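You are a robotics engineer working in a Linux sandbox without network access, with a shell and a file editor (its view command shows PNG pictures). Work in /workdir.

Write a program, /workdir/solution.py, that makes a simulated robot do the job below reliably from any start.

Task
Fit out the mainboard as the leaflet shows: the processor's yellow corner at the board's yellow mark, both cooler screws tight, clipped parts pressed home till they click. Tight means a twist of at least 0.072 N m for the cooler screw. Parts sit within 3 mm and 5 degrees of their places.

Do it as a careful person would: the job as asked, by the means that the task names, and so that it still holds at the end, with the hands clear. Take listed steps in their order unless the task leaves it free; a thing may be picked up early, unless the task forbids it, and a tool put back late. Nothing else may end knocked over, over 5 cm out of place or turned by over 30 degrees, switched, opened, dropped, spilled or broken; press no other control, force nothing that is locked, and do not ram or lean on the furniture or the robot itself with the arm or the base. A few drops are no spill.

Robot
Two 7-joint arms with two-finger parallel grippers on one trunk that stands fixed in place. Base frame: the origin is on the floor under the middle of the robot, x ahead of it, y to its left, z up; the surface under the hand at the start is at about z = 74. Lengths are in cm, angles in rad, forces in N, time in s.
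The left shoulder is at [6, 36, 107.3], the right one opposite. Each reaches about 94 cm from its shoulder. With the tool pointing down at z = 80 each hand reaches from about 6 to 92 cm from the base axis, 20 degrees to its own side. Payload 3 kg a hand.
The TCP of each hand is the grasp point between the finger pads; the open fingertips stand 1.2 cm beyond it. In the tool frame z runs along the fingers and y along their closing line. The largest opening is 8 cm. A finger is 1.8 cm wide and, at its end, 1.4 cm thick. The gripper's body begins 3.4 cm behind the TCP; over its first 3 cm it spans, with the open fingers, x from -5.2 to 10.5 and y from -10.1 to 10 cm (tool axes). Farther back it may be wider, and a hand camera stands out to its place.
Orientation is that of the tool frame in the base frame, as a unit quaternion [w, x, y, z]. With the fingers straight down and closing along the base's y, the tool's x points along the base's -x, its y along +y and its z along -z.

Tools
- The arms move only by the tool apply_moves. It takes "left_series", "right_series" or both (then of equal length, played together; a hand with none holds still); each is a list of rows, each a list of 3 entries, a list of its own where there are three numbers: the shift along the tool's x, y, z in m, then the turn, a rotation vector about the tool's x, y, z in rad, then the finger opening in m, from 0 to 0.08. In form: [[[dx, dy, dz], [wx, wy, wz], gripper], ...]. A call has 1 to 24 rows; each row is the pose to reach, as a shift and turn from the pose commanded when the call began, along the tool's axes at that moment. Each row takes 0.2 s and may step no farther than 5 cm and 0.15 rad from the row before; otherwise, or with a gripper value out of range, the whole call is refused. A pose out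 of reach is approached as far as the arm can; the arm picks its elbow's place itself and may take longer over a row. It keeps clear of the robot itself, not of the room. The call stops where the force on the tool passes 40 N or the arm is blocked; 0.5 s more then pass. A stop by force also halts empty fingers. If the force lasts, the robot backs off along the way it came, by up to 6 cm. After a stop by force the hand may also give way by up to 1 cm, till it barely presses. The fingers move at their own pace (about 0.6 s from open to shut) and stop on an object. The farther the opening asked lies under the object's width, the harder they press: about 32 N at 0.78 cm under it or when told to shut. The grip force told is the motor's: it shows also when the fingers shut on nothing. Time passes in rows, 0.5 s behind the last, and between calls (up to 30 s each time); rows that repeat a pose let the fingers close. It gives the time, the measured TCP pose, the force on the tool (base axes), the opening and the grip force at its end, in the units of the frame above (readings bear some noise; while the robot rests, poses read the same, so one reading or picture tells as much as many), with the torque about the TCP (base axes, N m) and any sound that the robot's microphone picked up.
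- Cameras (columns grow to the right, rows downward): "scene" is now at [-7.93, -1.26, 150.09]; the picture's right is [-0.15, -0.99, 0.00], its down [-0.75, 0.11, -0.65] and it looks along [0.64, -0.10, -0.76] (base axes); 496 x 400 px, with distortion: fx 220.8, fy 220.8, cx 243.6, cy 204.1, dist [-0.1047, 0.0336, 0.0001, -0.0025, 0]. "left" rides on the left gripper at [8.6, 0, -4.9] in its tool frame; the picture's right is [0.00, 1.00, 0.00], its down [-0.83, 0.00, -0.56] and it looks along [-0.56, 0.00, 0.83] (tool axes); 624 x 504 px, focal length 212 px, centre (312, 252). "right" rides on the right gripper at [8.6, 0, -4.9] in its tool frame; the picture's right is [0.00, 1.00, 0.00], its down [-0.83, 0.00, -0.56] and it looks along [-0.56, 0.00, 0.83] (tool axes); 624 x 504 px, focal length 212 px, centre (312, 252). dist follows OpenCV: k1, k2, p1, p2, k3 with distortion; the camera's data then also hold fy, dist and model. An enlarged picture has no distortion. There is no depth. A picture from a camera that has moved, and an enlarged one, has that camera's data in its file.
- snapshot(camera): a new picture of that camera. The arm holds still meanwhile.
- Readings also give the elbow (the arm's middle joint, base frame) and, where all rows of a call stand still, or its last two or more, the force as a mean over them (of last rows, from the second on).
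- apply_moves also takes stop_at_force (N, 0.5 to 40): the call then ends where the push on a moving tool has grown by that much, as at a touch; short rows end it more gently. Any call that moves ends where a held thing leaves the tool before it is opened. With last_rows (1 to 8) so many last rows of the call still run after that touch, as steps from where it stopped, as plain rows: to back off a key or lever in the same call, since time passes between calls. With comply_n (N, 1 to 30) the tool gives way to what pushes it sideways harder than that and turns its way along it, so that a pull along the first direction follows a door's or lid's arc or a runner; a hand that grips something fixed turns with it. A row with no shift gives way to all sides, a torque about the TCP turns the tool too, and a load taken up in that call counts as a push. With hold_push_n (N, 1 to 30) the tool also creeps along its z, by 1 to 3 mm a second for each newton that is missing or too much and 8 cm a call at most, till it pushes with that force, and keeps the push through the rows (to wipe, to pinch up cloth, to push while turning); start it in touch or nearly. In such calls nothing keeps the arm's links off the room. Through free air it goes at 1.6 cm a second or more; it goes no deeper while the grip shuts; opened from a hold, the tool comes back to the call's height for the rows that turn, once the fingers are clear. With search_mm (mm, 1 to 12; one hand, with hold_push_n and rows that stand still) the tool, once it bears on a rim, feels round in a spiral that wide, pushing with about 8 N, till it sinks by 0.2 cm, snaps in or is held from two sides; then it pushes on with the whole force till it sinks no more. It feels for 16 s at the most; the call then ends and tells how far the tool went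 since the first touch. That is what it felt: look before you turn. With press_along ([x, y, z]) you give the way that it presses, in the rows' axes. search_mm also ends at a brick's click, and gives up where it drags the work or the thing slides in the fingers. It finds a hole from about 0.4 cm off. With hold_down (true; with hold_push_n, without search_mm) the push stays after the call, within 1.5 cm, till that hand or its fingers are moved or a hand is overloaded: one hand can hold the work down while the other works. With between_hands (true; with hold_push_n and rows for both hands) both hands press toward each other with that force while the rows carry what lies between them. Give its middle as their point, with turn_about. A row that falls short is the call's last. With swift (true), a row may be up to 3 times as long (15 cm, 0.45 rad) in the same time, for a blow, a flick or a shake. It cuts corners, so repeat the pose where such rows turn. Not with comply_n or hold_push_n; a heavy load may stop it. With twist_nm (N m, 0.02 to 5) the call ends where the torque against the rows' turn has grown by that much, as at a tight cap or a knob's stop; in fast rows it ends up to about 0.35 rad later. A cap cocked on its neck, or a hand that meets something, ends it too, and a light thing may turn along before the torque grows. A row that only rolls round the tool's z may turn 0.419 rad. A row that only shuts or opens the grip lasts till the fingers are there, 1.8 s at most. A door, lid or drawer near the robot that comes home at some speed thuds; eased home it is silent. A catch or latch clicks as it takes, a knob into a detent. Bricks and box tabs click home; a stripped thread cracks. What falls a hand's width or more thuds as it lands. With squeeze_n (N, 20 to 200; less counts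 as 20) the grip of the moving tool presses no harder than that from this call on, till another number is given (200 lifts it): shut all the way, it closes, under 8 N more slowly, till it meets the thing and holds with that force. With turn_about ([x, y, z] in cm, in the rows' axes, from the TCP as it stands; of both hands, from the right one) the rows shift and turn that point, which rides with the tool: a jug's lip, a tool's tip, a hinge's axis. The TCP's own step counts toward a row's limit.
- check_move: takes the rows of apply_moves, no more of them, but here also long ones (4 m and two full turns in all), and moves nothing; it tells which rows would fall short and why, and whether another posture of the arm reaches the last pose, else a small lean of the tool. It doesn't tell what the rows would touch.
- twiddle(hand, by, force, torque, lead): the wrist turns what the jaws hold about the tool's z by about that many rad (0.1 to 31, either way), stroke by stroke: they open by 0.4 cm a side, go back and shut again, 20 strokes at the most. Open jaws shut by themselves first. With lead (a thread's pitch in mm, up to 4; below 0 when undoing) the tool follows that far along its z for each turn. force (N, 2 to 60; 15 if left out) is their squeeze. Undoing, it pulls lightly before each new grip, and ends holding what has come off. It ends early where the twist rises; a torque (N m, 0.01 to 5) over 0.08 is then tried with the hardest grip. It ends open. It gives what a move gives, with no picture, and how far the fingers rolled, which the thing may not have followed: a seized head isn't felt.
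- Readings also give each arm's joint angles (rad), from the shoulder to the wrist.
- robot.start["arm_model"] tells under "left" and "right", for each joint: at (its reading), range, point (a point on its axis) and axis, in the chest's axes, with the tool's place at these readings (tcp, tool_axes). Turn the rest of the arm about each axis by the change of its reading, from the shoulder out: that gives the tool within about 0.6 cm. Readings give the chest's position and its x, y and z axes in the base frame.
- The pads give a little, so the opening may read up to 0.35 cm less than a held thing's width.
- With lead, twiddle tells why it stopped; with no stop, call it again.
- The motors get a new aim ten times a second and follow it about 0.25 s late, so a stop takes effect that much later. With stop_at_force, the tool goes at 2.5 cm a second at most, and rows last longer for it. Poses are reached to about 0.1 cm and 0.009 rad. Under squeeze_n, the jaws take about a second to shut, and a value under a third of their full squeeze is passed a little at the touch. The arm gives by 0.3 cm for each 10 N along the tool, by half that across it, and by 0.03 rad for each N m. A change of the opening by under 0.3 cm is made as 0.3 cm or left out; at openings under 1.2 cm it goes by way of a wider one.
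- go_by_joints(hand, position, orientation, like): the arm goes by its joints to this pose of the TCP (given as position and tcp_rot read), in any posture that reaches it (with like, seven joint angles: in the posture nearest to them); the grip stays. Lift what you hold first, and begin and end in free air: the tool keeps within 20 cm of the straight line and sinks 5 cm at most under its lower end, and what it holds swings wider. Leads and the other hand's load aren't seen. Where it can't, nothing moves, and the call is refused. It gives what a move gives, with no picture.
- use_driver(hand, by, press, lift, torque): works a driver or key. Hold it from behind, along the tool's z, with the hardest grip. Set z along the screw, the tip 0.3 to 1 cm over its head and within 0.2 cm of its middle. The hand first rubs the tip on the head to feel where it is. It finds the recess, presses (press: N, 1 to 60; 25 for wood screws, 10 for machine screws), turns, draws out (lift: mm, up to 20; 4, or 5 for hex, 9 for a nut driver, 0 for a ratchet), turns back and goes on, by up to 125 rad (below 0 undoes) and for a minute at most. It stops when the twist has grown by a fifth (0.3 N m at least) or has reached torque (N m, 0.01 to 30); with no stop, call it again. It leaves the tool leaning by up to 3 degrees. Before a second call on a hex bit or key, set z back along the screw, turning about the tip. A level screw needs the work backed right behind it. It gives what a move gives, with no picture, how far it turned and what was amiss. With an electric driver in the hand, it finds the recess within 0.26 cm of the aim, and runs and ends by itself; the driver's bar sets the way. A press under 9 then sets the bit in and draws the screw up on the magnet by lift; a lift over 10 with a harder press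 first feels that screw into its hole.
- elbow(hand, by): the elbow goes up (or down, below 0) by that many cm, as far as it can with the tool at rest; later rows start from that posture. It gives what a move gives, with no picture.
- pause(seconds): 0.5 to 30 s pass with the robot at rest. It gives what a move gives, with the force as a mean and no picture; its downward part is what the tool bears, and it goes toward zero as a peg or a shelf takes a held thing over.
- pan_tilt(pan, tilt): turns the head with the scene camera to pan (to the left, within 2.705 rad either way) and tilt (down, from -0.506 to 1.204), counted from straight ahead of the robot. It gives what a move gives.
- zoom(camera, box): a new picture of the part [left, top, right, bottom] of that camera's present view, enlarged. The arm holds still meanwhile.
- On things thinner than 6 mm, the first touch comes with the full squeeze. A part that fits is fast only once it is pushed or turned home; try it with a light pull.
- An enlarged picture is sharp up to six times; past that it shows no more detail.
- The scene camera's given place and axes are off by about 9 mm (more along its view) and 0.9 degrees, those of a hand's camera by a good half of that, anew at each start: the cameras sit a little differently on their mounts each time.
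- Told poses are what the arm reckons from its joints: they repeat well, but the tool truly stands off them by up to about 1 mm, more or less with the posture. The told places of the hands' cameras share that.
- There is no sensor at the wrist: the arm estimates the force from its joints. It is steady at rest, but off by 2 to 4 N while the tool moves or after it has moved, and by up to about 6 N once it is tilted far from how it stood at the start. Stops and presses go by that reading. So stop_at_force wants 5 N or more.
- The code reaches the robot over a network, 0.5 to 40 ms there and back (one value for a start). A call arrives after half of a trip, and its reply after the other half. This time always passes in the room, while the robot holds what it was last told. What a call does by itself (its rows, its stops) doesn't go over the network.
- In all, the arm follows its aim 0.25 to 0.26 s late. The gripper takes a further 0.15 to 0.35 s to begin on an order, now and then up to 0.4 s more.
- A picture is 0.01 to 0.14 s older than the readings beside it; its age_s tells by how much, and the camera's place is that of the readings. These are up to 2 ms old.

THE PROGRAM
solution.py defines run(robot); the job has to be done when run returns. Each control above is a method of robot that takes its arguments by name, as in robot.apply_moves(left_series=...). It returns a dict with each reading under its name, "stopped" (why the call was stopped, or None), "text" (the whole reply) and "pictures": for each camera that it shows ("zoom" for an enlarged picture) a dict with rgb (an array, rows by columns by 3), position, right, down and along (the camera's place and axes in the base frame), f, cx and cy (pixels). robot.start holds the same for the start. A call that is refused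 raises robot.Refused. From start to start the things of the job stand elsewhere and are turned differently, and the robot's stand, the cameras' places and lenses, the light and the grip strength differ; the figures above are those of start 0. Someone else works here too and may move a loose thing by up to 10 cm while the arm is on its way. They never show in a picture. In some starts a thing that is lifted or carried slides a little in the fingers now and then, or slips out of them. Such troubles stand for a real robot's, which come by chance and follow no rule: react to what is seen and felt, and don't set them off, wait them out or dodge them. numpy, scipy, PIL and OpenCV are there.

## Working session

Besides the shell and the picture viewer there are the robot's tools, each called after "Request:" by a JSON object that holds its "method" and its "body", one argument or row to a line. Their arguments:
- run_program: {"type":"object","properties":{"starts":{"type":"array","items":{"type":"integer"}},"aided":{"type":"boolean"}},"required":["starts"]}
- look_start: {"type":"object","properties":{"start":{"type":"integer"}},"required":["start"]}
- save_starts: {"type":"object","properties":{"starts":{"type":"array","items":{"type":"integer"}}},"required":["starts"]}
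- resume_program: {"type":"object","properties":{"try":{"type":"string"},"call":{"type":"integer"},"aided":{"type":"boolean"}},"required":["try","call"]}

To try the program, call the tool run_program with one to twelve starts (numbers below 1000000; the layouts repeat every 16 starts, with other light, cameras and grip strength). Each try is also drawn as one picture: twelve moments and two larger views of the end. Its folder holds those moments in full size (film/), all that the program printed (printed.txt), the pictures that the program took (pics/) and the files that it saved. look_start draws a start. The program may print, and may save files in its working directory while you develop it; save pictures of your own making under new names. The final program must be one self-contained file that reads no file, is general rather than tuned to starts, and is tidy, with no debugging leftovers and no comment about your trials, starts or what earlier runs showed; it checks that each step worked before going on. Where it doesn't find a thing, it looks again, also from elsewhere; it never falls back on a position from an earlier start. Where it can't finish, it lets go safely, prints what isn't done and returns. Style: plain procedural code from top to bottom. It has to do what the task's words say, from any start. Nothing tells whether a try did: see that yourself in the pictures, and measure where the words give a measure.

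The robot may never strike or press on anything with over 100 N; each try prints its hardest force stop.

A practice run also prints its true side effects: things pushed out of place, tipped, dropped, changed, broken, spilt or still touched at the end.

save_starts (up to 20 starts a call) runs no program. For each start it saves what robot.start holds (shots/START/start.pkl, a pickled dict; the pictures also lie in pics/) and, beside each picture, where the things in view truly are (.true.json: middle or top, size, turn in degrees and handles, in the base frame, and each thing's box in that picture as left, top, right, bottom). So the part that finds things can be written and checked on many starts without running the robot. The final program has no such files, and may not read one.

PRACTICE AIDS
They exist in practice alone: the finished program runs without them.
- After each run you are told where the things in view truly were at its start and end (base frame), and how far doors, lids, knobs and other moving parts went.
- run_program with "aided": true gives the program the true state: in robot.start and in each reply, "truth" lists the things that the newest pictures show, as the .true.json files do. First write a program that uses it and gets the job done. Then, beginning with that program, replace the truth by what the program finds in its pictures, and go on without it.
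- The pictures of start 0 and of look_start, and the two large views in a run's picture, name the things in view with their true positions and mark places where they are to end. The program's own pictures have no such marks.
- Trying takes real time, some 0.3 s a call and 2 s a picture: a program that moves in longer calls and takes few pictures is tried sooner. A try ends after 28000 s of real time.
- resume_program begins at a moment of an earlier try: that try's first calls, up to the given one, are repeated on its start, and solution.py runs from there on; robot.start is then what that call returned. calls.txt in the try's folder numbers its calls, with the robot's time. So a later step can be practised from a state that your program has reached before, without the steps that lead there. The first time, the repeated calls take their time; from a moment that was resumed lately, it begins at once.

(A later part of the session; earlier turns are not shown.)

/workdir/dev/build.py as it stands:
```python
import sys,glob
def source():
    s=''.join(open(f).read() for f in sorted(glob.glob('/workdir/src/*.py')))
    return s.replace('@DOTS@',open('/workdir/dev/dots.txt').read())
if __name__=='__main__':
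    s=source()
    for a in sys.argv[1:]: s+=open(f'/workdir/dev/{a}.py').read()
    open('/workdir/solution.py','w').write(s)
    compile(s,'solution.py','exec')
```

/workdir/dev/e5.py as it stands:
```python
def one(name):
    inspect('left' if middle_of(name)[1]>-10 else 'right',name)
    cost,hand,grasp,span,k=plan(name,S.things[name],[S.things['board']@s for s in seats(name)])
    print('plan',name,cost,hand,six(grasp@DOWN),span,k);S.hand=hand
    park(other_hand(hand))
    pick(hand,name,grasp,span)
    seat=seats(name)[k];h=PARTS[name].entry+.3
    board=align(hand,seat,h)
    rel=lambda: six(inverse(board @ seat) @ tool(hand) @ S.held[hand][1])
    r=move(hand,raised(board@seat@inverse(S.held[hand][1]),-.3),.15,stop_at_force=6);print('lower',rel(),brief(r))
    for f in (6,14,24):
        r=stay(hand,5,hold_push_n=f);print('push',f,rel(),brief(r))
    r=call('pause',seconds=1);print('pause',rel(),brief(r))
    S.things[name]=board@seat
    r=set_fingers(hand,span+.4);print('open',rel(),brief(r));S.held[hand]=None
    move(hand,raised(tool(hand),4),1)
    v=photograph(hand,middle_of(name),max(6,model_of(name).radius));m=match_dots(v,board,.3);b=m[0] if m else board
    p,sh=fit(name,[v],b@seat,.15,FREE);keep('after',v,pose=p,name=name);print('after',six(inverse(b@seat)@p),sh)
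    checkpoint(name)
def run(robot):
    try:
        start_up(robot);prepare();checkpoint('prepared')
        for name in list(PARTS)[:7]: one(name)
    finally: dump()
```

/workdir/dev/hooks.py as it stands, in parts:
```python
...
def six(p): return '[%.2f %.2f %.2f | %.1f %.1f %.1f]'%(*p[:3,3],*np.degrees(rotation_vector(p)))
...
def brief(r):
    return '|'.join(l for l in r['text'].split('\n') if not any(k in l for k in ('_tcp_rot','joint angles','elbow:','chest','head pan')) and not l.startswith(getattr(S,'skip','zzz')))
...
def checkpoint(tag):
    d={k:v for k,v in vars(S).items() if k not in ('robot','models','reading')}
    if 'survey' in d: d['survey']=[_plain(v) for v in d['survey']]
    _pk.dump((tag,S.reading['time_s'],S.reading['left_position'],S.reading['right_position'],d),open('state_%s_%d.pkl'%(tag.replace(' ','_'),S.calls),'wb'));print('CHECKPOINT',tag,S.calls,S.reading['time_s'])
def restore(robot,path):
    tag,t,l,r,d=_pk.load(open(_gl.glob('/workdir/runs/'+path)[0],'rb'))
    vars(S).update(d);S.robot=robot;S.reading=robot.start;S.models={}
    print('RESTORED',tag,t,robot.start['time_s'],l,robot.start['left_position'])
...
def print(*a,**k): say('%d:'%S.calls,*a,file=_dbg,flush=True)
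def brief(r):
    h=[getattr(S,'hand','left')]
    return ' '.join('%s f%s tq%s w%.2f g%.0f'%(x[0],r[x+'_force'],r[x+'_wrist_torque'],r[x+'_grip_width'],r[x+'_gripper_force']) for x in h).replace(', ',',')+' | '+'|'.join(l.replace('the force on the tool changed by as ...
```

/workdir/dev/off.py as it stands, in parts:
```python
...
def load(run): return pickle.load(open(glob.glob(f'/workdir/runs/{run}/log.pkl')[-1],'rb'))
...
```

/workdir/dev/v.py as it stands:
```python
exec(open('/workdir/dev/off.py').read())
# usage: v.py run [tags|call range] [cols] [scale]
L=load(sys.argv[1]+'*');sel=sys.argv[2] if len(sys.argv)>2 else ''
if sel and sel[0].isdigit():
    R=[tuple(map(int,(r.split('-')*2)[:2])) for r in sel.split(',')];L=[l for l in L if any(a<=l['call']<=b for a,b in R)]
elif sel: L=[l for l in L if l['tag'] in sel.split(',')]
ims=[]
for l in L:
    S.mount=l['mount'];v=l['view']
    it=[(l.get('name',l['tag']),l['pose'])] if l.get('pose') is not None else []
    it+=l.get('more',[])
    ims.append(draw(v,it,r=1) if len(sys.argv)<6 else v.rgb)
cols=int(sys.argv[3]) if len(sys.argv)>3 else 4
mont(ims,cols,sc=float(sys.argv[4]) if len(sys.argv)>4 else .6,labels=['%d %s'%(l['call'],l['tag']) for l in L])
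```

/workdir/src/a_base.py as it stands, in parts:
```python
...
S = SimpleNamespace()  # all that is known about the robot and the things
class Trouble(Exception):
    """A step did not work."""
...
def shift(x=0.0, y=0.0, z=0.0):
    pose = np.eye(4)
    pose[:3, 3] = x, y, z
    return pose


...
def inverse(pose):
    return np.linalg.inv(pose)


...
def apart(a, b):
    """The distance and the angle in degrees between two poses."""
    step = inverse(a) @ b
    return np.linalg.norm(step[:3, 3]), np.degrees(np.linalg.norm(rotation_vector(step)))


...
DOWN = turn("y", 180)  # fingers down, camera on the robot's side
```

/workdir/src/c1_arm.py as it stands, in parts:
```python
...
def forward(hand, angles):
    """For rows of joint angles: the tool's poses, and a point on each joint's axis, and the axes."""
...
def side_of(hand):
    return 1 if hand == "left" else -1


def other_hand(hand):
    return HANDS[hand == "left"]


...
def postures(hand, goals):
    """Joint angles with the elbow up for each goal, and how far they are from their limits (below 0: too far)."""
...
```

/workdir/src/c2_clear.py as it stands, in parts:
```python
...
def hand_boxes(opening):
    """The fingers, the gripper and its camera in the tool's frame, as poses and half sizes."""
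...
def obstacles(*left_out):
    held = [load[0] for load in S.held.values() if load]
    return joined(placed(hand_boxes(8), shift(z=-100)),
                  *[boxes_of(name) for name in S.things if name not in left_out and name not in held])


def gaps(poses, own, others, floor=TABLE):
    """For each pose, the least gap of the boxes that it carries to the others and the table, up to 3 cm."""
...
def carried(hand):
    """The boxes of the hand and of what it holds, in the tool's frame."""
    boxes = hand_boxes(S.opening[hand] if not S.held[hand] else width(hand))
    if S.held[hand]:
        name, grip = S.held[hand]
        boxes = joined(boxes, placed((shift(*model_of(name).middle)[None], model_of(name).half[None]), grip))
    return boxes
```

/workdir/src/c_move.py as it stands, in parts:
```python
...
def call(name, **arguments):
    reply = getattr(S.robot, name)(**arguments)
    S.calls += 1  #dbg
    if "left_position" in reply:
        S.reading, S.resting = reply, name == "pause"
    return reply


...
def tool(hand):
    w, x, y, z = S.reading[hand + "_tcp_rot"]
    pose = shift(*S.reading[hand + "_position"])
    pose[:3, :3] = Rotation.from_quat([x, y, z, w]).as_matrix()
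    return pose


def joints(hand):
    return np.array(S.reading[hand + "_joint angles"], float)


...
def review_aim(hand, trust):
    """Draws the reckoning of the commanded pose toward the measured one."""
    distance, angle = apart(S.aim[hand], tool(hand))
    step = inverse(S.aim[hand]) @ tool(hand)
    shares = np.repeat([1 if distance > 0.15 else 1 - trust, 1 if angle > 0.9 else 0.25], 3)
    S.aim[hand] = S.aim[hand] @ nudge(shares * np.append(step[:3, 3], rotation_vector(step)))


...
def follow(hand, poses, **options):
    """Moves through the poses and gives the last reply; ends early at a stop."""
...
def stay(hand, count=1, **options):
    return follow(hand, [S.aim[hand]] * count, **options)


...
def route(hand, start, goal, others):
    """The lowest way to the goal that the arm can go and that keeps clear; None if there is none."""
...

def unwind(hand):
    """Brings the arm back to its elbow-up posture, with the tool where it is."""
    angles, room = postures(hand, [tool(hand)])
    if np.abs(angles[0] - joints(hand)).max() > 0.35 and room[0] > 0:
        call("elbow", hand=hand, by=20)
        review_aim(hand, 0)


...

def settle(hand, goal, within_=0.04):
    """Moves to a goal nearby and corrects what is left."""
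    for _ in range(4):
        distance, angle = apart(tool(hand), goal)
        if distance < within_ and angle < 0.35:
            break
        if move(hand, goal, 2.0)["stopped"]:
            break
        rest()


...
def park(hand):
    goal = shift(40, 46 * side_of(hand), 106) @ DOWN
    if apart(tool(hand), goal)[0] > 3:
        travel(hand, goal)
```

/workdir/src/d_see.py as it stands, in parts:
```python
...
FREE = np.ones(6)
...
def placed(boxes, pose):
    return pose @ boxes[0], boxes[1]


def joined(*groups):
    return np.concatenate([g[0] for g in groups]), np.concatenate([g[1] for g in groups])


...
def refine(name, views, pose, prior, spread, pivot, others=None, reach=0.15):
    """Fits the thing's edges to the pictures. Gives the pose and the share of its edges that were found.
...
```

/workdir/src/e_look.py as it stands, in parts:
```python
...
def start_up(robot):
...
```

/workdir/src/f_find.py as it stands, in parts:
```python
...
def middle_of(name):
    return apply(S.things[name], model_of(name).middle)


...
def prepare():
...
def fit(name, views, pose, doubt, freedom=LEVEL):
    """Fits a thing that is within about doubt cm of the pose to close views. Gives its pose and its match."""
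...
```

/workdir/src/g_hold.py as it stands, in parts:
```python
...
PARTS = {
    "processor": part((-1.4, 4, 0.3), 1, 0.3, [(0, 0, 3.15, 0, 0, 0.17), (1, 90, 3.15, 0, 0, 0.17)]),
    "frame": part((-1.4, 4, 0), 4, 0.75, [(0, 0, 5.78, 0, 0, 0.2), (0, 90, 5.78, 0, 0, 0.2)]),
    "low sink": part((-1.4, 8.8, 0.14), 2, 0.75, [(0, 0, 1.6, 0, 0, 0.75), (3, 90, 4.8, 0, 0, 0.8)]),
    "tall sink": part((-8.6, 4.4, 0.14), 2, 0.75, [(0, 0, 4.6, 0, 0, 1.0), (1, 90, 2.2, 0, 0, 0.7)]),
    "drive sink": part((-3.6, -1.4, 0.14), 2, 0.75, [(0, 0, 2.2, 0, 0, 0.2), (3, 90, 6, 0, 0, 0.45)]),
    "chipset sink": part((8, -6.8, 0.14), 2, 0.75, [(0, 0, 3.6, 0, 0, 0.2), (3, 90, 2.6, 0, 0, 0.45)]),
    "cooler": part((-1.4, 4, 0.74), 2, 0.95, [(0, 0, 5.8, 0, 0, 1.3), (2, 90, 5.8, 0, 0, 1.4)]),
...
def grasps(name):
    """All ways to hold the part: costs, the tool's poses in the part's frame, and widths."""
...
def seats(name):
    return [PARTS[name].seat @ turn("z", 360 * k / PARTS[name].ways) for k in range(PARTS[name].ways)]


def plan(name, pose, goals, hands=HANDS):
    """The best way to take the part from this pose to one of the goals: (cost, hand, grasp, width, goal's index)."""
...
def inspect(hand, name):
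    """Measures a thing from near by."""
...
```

View /tmp/a.png

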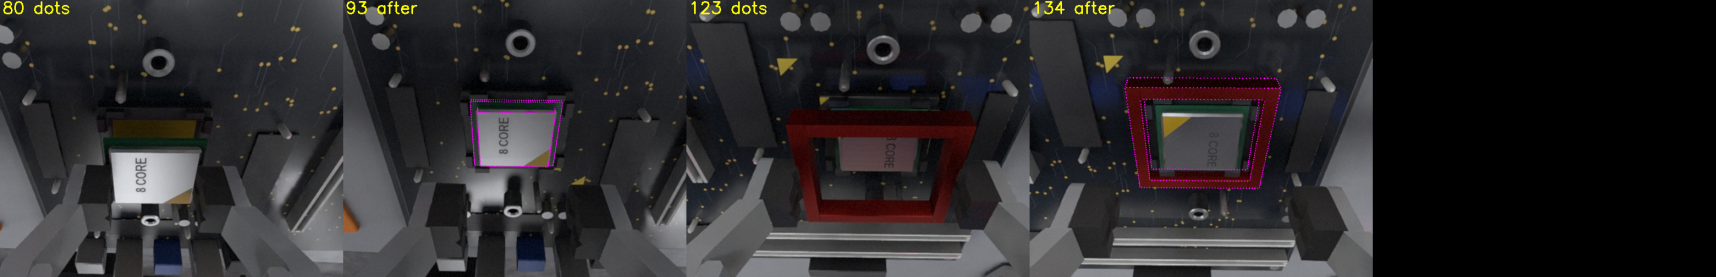

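```bash
cd /workdir && python3 - <<'EOF'
s=open('/workdir/src/c_move.py').read()
i=s.index('def unwind(');j=s.index('def settle(')
s=s[:i]+'''def all_but(hand):
    """The boxes of all that this hand could run into."""
    other = other_hand(hand)
    return joined(obstacles(), placed(carried(other), tool(other)))


def unwind(hand):
    """Brings the arm back to its elbow-up posture, with the tool where it is."""
    (best,), (room,) = postures(hand, [tool(hand)])
    now, aim = joints(hand), S.aim[hand]
    best[6] += 2 * np.pi * np.round((now[6] - best[6]) / (2 * np.pi))
    if np.abs(best - now).max() < 0.45 or room < -0.1:
        return
    way = forward(hand, np.linspace(now, best, 15))[0]
    if min(best[1], now[1]) > 0.3:
        call("elbow", hand=hand, by=30)
    elif gaps(way, carried(hand), all_but(hand)).min() > 1.5:
        x, y, z, w = Rotation.from_matrix(aim[:3, :3]).as_quat()
        try:
            call("go_by_joints", hand=hand, position=aim[:3, 3].tolist(), orientation=[w, x, y, z], like=best.tolist())
        except S.robot.Refused as refusal:
            print("refused", refusal)  #dbg
    print("unwind", hand, now.round(2), best.round(2), joints(hand).round(2), six(inverse(aim) @ tool(hand)))  #dbg
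    review_aim(hand, 0)


def travel(hand, goal):
    """Takes the hand to the goal round all that is in the way."""
    for _ in range(3):
        way = route(hand, S.aim[hand], goal, all_but(hand))
        if way is None:
            raise Trouble(f"the {hand} hand has no clear way")
        for piece in np.array_split(way, -(-len(way) // 14)):
            unwind(hand)
            if follow(hand, piece)["stopped"] or apart(tool(hand), piece[-1])[0] > 1.5:
                break
        distance, angle = apart(tool(hand), goal)
        if distance < 0.5 and angle < 1.5:
            return
        print("TRAVEL short", distance, angle, S.reading["stopped"], joints(hand))  #dbg
    raise Trouble(f"the {hand} hand does not get there")


'''+s[j:]
s=s.replace("goal = shift(40, 46 * side_of(hand), 106) @ DOWN","goal = shift(48, 52 * side_of(hand), 106) @ DOWN")
open('/workdir/src/c_move.py','w').write(s)
s=open('/workdir/dev/e5.py').read()
s=s.replace("start_up(robot);prepare();checkpoint('prepared')","restore(robot,'017_start5/state_frame*')").replace("[:7]","[2:7]")
open('/workdir/dev/e5.py','w').write(s)
EOF
python3 dev/build.py hooks e5
```

```text
(no output)
```

Request:
{"method": "resume_program", "body": {
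  "try": "017_start5",
  "call": 134
}}

```text
start 5: the program crashed; ended at 263 s after 48 calls; force stops 0; side effects: none; picture: runs/018_start5/film.png
truly, at the start (base frame, cm): bare mainboard middle [55.7, -10.1, 76.1], turned 4.0 degrees; processor middle [44.9, 7.0, 75.7], turned -81.0 degrees; socket frame middle [45.0, 21.2, 74.4], turned -138.0 degrees; processor cooler middle [73.7, 11.1, 75.8], turned -107.0 degrees; tall regulator heat sink middle [54.3, 20.3, 75.1], turned -86.0 degrees; low regulator heat sink middle [76.9, -4.8, 74.7], turned 18.0 degrees; chipset heat sink middle [56.4, 39.6, 74.6], turned -96.0 degrees; drive heat sink middle [72.6, 33.7, 74.5], turned 76.0 degrees; cooler screw middle [53.9, 6.5, 75.5], turned -71.0 degrees; cooler screw middle [56.3, 16.2, 74.4], turned 82.0 degrees; cooler fan middle [56.7, 30.2, 74.7], turned -37.0 degrees; memory stick middle [47.8, -34.6, 76.3], turned 165.0 degrees; memory stick middle [52.1, -35.7, 76.3], turned 165.0 degrees; video card middle [61.1, -42.9, 77.0], turned 76.0 degrees; network card middle [57.7, -37.7, 77.6], turned -105.0 degrees; cross screwdriver middle [80.4, -42.6, 84.1], turned -85.0 degrees
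truly, at the end (base frame, cm): bare mainboard middle [55.7, -10.1, 76.1], turned 4.0 degrees; processor middle [54.0, -6.2, 76.1], turned 4.0 degrees; socket frame middle [54.0, -6.2, 76.0], turned -176.0 degrees; processor cooler middle [73.7, 11.1, 75.8], turned -107.0 degrees; tall regulator heat sink middle [54.3, 20.3, 75.1], turned -86.0 degrees; low regulator heat sink middle [53.7, -1.4, 76.5], turned 4.0 degrees; chipset heat sink middle [56.4, 39.6, 74.6], turned -96.0 degrees; drive heat sink middle [72.6, 33.7, 74.5], turned 76.0 degrees; cooler screw middle [53.9, 6.5, 75.5], turned -71.0 degrees; cooler screw middle [56.3, 16.2, 74.4], turned 82.0 degrees; cooler fan middle [56.7, 30.2, 74.7], turned -37.0 degrees; memory stick middle [47.8, -34.6, 76.3], turned 165.0 degrees; memory stick middle [52.1, -35.7, 76.3], turned 165.0 degrees; screw block middle [55.6, 7.1, 74.7], turned 19.0 degrees; processor rest middle [44.9, 7.0, 74.7], turned -81.0 degrees; card holder middle [57.6, -38.2, 75.4], turned -105.0 degrees
Traceback (most recent call last):
  File "solution.py", line 1405, in run
    for name in list(PARTS)[2:7]: one(name)
                                  ~~~^^^^^^
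  File "solution.py", line 1384, in one
    inspect('left' if middle_of(name)[1]>-10 else 'right',name)
    ~~~~~~~^^^^^^^^^^^^^^^^^^^^^^^^^^^^^^^^^^^^^^^^^^^^^^^^^^^^
  File "solution.py", line 1287, in inspect
    view = go_and_look(hand, middle_of(name), 11 + model.radius, 1.2 * model.radius + 1)
  File "solution.py", line 1012, in go_and_look
    raise Trouble(f"the {hand} camera cannot be brought near")
<run_path>.Trouble: the left camera cannot be brought near
```

```bash
cd /workdir && cat runs/018_start5/debug.txt | cut -c1-220; python3 dev/v.py 018 "after,dots" 5 .55
```

```text
134: RESTORED frame 197.2 197.2 [40.07, 45.89, 105.99] [40.05, 45.88, 105.99]
136: TRAVEL short 3.7373039031920694 0.19400702623139862 None [-0.028  1.258  1.042  1.077 -1.131  1.049  0.405]
137: unwind left [-0.03  1.26  1.04  1.08 -1.13  1.05  0.4 ] [ 0.52  0.96  0.    1.14 -0.    0.78  0.  ] [-0.03  1.26  1.04  1.08 -1.13  1.05  0.4 ] [0.00 0.01 -0.00 | -0.1 0.0 0.0]
140: inspect low sink (77.08 -4.85 74.00 y-162.2 t0.0) (76.93 -4.82 74.00 y-162.6 t0.0) 0.98
140: plan low sink 1.1153749554847927 right [0.00 0.00 1.95 | 0.0 -0.0 180.0] 1.6 1
141: unwind left [ 0.02  1.39  1.11  0.94 -1.24  1.07  0.37] [ 0.52  1.08  0.    1.01 -0.    0.78  0.  ] [ 0.02  1.39  1.11  0.94 -1.24  1.07  0.37] [-0.03 0.01 -0.04 | -0.0 -0.2 0.0]
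143: unwind left [-0.98  0.91  1.63  1.94 -1.    1.23  0.59] [ 0.32  0.1   0.    2.02  0.05  0.85 -0.05] [ 0.28  0.1   0.04  2.01  0.04  0.86 -0.05] [0.01 0.04 -0.04 | 0.0 0.2 -0.0]
148: hover low sink [-0.05 -0.04 0.01 | 0.0 0.0 0.1] 0.99
157: down [-0.03 0.04 -0.03 | 0.1 0.3 0.2] None
158: shut r f[0.4,-0.9,1.9] tq[-0.05,0.04,0.06] w1.52 g37 | 
159: lift r f[1.1,0.7,-0.5] tq[-0.28,0.12,0.06] w1.52 g37 | 
161: in hand low sink [0.02 0.05 -0.02 | 0.1 -0.1 0.3] 0.97
164: in hand low sink [0.03 -0.00 -0.02 | 0.0 0.1 0.0] 0.97
165: dots ('[-0.03 0.00 -0.01 | 0.0 0.0 0.1]', 35)
165: off [0.05 0.10 1.60 | -0.0 -0.2 0.0]
173: now [0.03 -0.06 1.05 | -0.0 -0.2 0.0]
174: lower [0.01 0.03 0.15 | -0.0 -0.2 0.0] r f[-0.3,-1.2,1.3] tq[-0.01,-0.09,0.0] w1.52 g37 | stopped in row 8 (right hand): FORCE
175: push 6 [-0.02 0.01 0.14 | -0.0 -0.1 0.0] r f[-1.0,-1.8,5.5] tq[-0.02,-0.06,0.01] w1.52 g37 | 
176: push 14 [-0.02 -0.01 0.13 | -0.0 -0.2 -0.1] r f[-4.3,-4.1,12.9] tq[-0.06,0.0,-0.01] w1.52 g36 | 
177: push 24 [-0.02 0.00 0.04 | -0.2 -0.1 -0.1] r f[-8.2,-6.1,24.1] tq[-0.18,0.1,0.04] w1.52 g37 | heard: snap
178: pause [-0.01 0.00 0.04 | -0.2 -0.1 -0.1] r f[-8.2,-6.1,24.3] tq[-0.19,0.07,0.02] w1.52 g37 | 
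179: open [-0.01 0.01 0.04 | -0.2 -0.1 -0.1] r f[0.3,-0.3,1.2] tq[-0.1,0.01,0.04] w2.03 g0 | 
182: after [0.20 -0.02 0.17 | -0.9 -7.8 0.3] 0.5232774674115456
182: CHECKPOINT low sink 182 263.2
```

View /tmp/a.png

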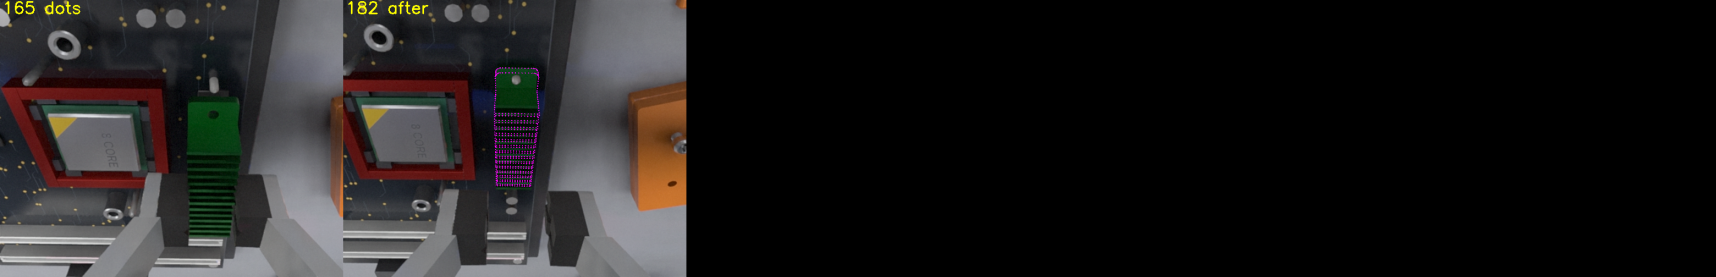

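```bash
cd /workdir && python3 - <<'EOF'
s=open('/workdir/src/c_move.py').read()
s=s.replace('''def travel(hand, goal):
    """Takes the hand to the goal round all that is in the way."""
''','''def travel(hand, goal, alone=True):
    """Takes the hand to the goal round all that is in the way; alone, the other hand is parked first."""
    if alone:
        park(other_hand(hand))
''')
s=s.replace("        travel(hand, goal)\n","        travel(hand, goal, alone=False)\n")
open('/workdir/src/c_move.py','w').write(s)
s=open('/workdir/src/f_find.py').read()
s=s.replace("        park(other_hand(hand))\n","")
open('/workdir/src/f_find.py','w').write(s)
s=open('/workdir/dev/e5.py').read()
s=s.replace("017_start5/state_frame*","018_start5/state_low*").replace("[2:7]","[3:]")
s=s.replace("    inspect('left' if middle_of(name)[1]>-10 else 'right',name)\n","    p=plan(name,S.things[name],[S.things['board']@s for s in seats(name)]);inspect(p[1] if len(p)>1 else 'right',name)\n")
s=s.replace("p,sh=fit(name,[v],b@seat,.15,FREE)","p,sh=refine(name,[v],b@seat,b@seat,np.array([.05,.05,.2,.03,.03,.01]),b@seat,obstacles(name))")
s=s.replace("for f in (6,14,24):\n        r=stay(hand,5,hold_push_n=f);print('push',f,rel(),brief(r))","for f in (6,12,18,24,30):\n        r=stay(hand,5,hold_push_n=f);print('push',f,rel(),brief(r))\n        if 'heard' in r['text']: break")
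s=s.replace("    r=call('pause',seconds=1);print('pause',rel(),brief(r))\n","")
open('/workdir/dev/e5.py','w').write(s)
EOF
python3 dev/build.py hooks e5
```

```text
(no output)
```

Request:
{"method": "resume_program", "body": {
  "try": "018_start5",
  "call": 182
}}

```text
start 5: the program crashed; ended at 318 s after 45 calls; force stops 0; side effects: none; picture: runs/019_start5/film.png
truly, at the start (base frame, cm): bare mainboard middle [55.7, -10.1, 76.1], turned 4.0 degrees; processor middle [44.9, 7.0, 75.7], turned -81.0 degrees; socket frame middle [45.0, 21.2, 74.4], turned -138.0 degrees; processor cooler middle [73.7, 11.1, 75.8], turned -107.0 degrees; tall regulator heat sink middle [54.3, 20.3, 75.1], turned -86.0 degrees; low regulator heat sink middle [76.9, -4.8, 74.7], turned 18.0 degrees; chipset heat sink middle [56.4, 39.6, 74.6], turned -96.0 degrees; drive heat sink middle [72.6, 33.7, 74.5], turned 76.0 degrees; cooler screw middle [53.9, 6.5, 75.5], turned -71.0 degrees; cooler screw middle [56.3, 16.2, 74.4], turned 82.0 degrees; cooler fan middle [56.7, 30.2, 74.7], turned -37.0 degrees; memory stick middle [47.8, -34.6, 76.3], turned 165.0 degrees; memory stick middle [52.1, -35.7, 76.3], turned 165.0 degrees; video card middle [61.1, -42.9, 77.0], turned 76.0 degrees; network card middle [57.7, -37.7, 77.6], turned -105.0 degrees; cross screwdriver middle [80.4, -42.6, 84.1], turned -85.0 degrees
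truly, at the end (base frame, cm): bare mainboard middle [55.7, -10.1, 76.1], turned 4.0 degrees; processor middle [54.0, -6.2, 76.1], turned 4.0 degrees; socket frame middle [54.0, -6.2, 76.0], turned -176.0 degrees; processor cooler middle [73.7, 11.1, 75.8], turned -107.0 degrees; tall regulator heat sink middle [46.8, -6.3, 76.9], turned -176.0 degrees; low regulator heat sink middle [53.7, -1.4, 76.5], turned 4.0 degrees; chipset heat sink middle [56.4, 39.6, 74.6], turned -96.0 degrees; drive heat sink middle [72.6, 33.7, 74.5], turned 76.0 degrees; cooler fan middle [56.7, 30.2, 74.7], turned -37.0 degrees; screw block middle [55.6, 7.1, 74.7], turned 19.0 degrees; processor rest middle [44.9, 7.0, 74.7], turned -81.0 degrees
Traceback (most recent call last):
  File "solution.py", line 1406, in run
    for name in list(PARTS)[3:]: one(name)
                                 ~~~^^^^^^
  File "solution.py", line 1386, in one
    cost,hand,grasp,span,k=plan(name,S.things[name],[S.things['board']@s for s in seats(name)])
    ^^^^^^^^^^^^^^^^^^^^^^
ValueError: not enough values to unpack (expected 5, got 1)
```

```bash
cd /workdir && cat runs/019_start5/debug.txt | grep -v -e 'lift' -e ' down' -e ' off'| cut -c1-200; python3 dev/v.py 019 "after,dots" 5 .55
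```

```text
182: RESTORED low sink 263.2 263.2 [47.99, 51.94, 105.94] [47.98, 51.94, 105.94]
185: inspect tall sink (54.34 20.22 74.00 y-85.8 t0.0) (54.35 20.32 74.00 y-85.6 t0.0) 0.92
185: plan tall sink 1.0108000440266474 right [0.00 0.00 2.20 | 0.0 -0.0 180.0] 4.6 1
189: hover tall sink [-0.03 -0.01 0.01 | 0.0 -0.0 0.1] 0.99
199: shut r f[-1.9,-0.8,-0.9] tq[-0.17,-0.22,0.02] w4.52 g37 | 
202: in hand tall sink [0.03 0.04 -0.01 | -0.0 0.2 0.0] 0.99
206: in hand tall sink [0.02 0.00 -0.01 | 0.0 0.1 0.1] 0.94
207: dots ('[-0.04 -0.01 0.01 | 0.1 0.1 0.0]', 30)
215: now [0.00 0.02 1.00 | 0.3 -0.2 -0.2]
216: lower [0.03 -0.05 0.11 | -0.2 -0.1 -0.2] r f[-1.1,0.9,1.7] tq[-0.37,-0.2,0.06] w4.52 g36 | stopped in row 8 (right hand): FORCE
217: push 6 [0.00 -0.05 0.11 | -0.2 -0.1 -0.2] r f[-1.8,0.0,6.0] tq[-0.42,-0.19,0.04] w4.52 g37 | 
218: push 12 [0.00 -0.05 0.10 | -0.2 0.0 -0.4] r f[-1.2,-1.1,11.0] tq[-0.41,-0.18,0.06] w4.52 g37 | 
219: push 18 [-0.02 -0.04 0.09 | -0.2 0.0 -0.4] r f[-2.7,-2.3,16.0] tq[-0.45,-0.15,0.05] w4.52 g37 | 
220: push 24 [-0.01 -0.01 0.00 | 0.0 -0.1 -0.2] r f[-6.8,-4.8,25.3] tq[-0.64,-0.18,0.15] w4.52 g37 | heard: snap
221: open [-0.01 -0.01 0.00 | 0.0 -0.1 -0.2] r f[-1.6,1.1,1.4] tq[-0.17,-0.3,0.03] w5.03 g0 | 
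224: after [0.00 -0.00 0.02 | -0.1 0.0 -0.1] 0.9490131578947368
224: CHECKPOINT tall sink 224 313.4
227: inspect drive sink (72.76 33.67 74.00 y75.2 t0.0) (72.59 33.70 74.00 y76.2 t0.0) 0.94
```

View /tmp/a.png

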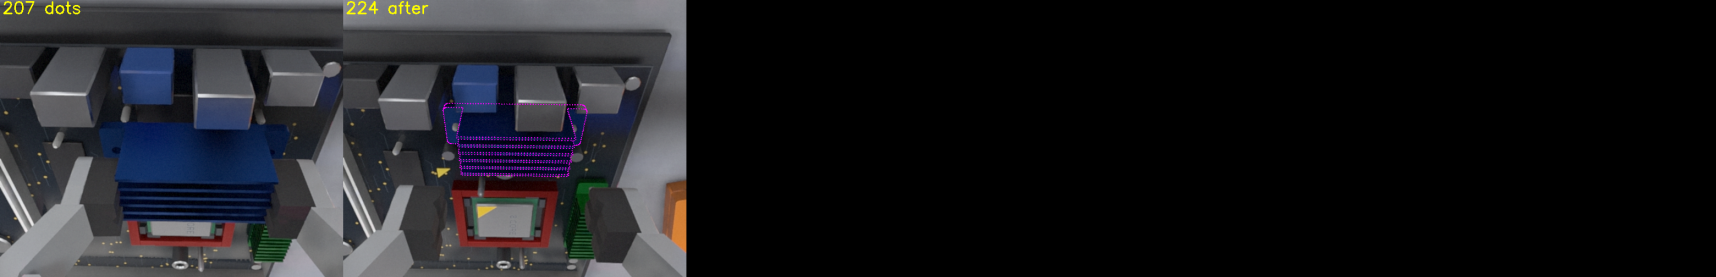

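```bash
cd /workdir && python3 - <<'EOF'
s=open('/workdir/src/g_hold.py').read()
s=s.replace("[(0, 0, 2.2, 0, 0, 0.2), (3, 90, 6, 0, 0, 0.45)]","[(0, 0, 2.2, 0, 0, 0.64), (3, 90, 6, 0, 0, 0.45)]")
s=s.replace("[(0, 0, 3.6, 0, 0, 0.2), (3, 90, 2.6, 0, 0, 0.45)]","[(0, 0, 3.6, 0, 0, 0.25), (0.5, 0, 3.6, 0, 0, 0.66), (3, 90, 2.6, 0, 0, 0.45)]")
open('/workdir/src/g_hold.py','w').write(s)
EOF
cat >> dev/off.py <<'EOF'
def state(path):
    d=pickle.load(open(glob.glob('/workdir/runs/'+path)[0],'rb'))[-1];vars(S).update(d)
EOF
cat > /tmp/x.py <<'EOF'
exec(open('/workdir/dev/off.py').read())
state('019*/state_tall*')
for name in list(PARTS)[4:]:
    t=time.time();p=plan(name,S.things[name],[S.things['board']@s for s in seats(name)])
    print(name,p[:2],len(p)>1 and six(p[2]@DOWN),'%.1fs'%(time.time()-t))
    c,P,sp=grasps(name);o=obstacles(name);st=S.things['board']@seats(name)[0]
    print('   gaps at seat',[gaps([st@P[k]],hand_boxes(sp[k]+.4),o).round(2)[0] for k in range(len(P)) if k%18<2],'at start',[gaps([S.things[name]@P[k]],hand_boxes(sp[k]+.7),o).round(2)[0] for k in range(len(P)) if k%18<2])
    S.things[name]=st
EOF
python3 /tmp/x.py | sed 's/np.float64//g'
```

```text
drive sink ((1.8031818633344603), 'left') [0.00 0.00 1.84 | 0.0 -0.0 180.0] 3.3s
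   gaps at seat [(0.08), (0.08), (-0.26), (-0.26)] at start [(0.64), (0.64), (0.45), (0.45)]
chipset sink ((2.0059029831634954), 'left') [-0.16 0.00 2.02 | 18.8 -0.0 179.0] 0.1s
   gaps at seat [(-0.26), (-0.26), (0.1), (0.1), (-0.26), (-0.26)] at start [(0.25), (0.25), (0.66), (0.66), (0.45), (0.45)]
cooler ((0.6899910033503346), 'left') [0.00 0.00 2.50 | 0.0 -0.0 0.0] 0.2s
   gaps at seat [(0.41), (0.41), (0.24), (0.24)] at start [(1.3), (1.3), (1.4), (1.4)]
fan ((1.3762046897727813), 'left') [0.00 0.00 1.45 | -0.0 -0.0 -90.0] 0.3s
   gaps at seat [(0.3), (0.3), (0.3), (0.3)] at start [(0.25), (0.25), (0.25), (0.25)]
memory 1 ((1.3273960114158514), 'right') [0.00 0.00 3.10 | 0.0 -0.0 90.0] 0.1s
   gaps at seat [(0.73), (0.73)] at start [(0.5), (0.5)]
memory 2 ((1.6973543447950967), 'right') [0.00 0.00 3.10 | 0.0 -0.0 90.0] 0.1s
   gaps at seat [(0.13), (0.13)] at start [(0.5), (0.5)]
network card ((0.9094003469045715), 'right') [0.30 -0.30 4.40 | 0.0 -0.0 180.0] 0.1s
   gaps at seat [(2.65), (2.65)] at start [(0.72), (0.72)]
video card (inf,) False 0.1s
   gaps at seat [(0.74), (0.74)] at start [(-1.91), (-1.91)]
```

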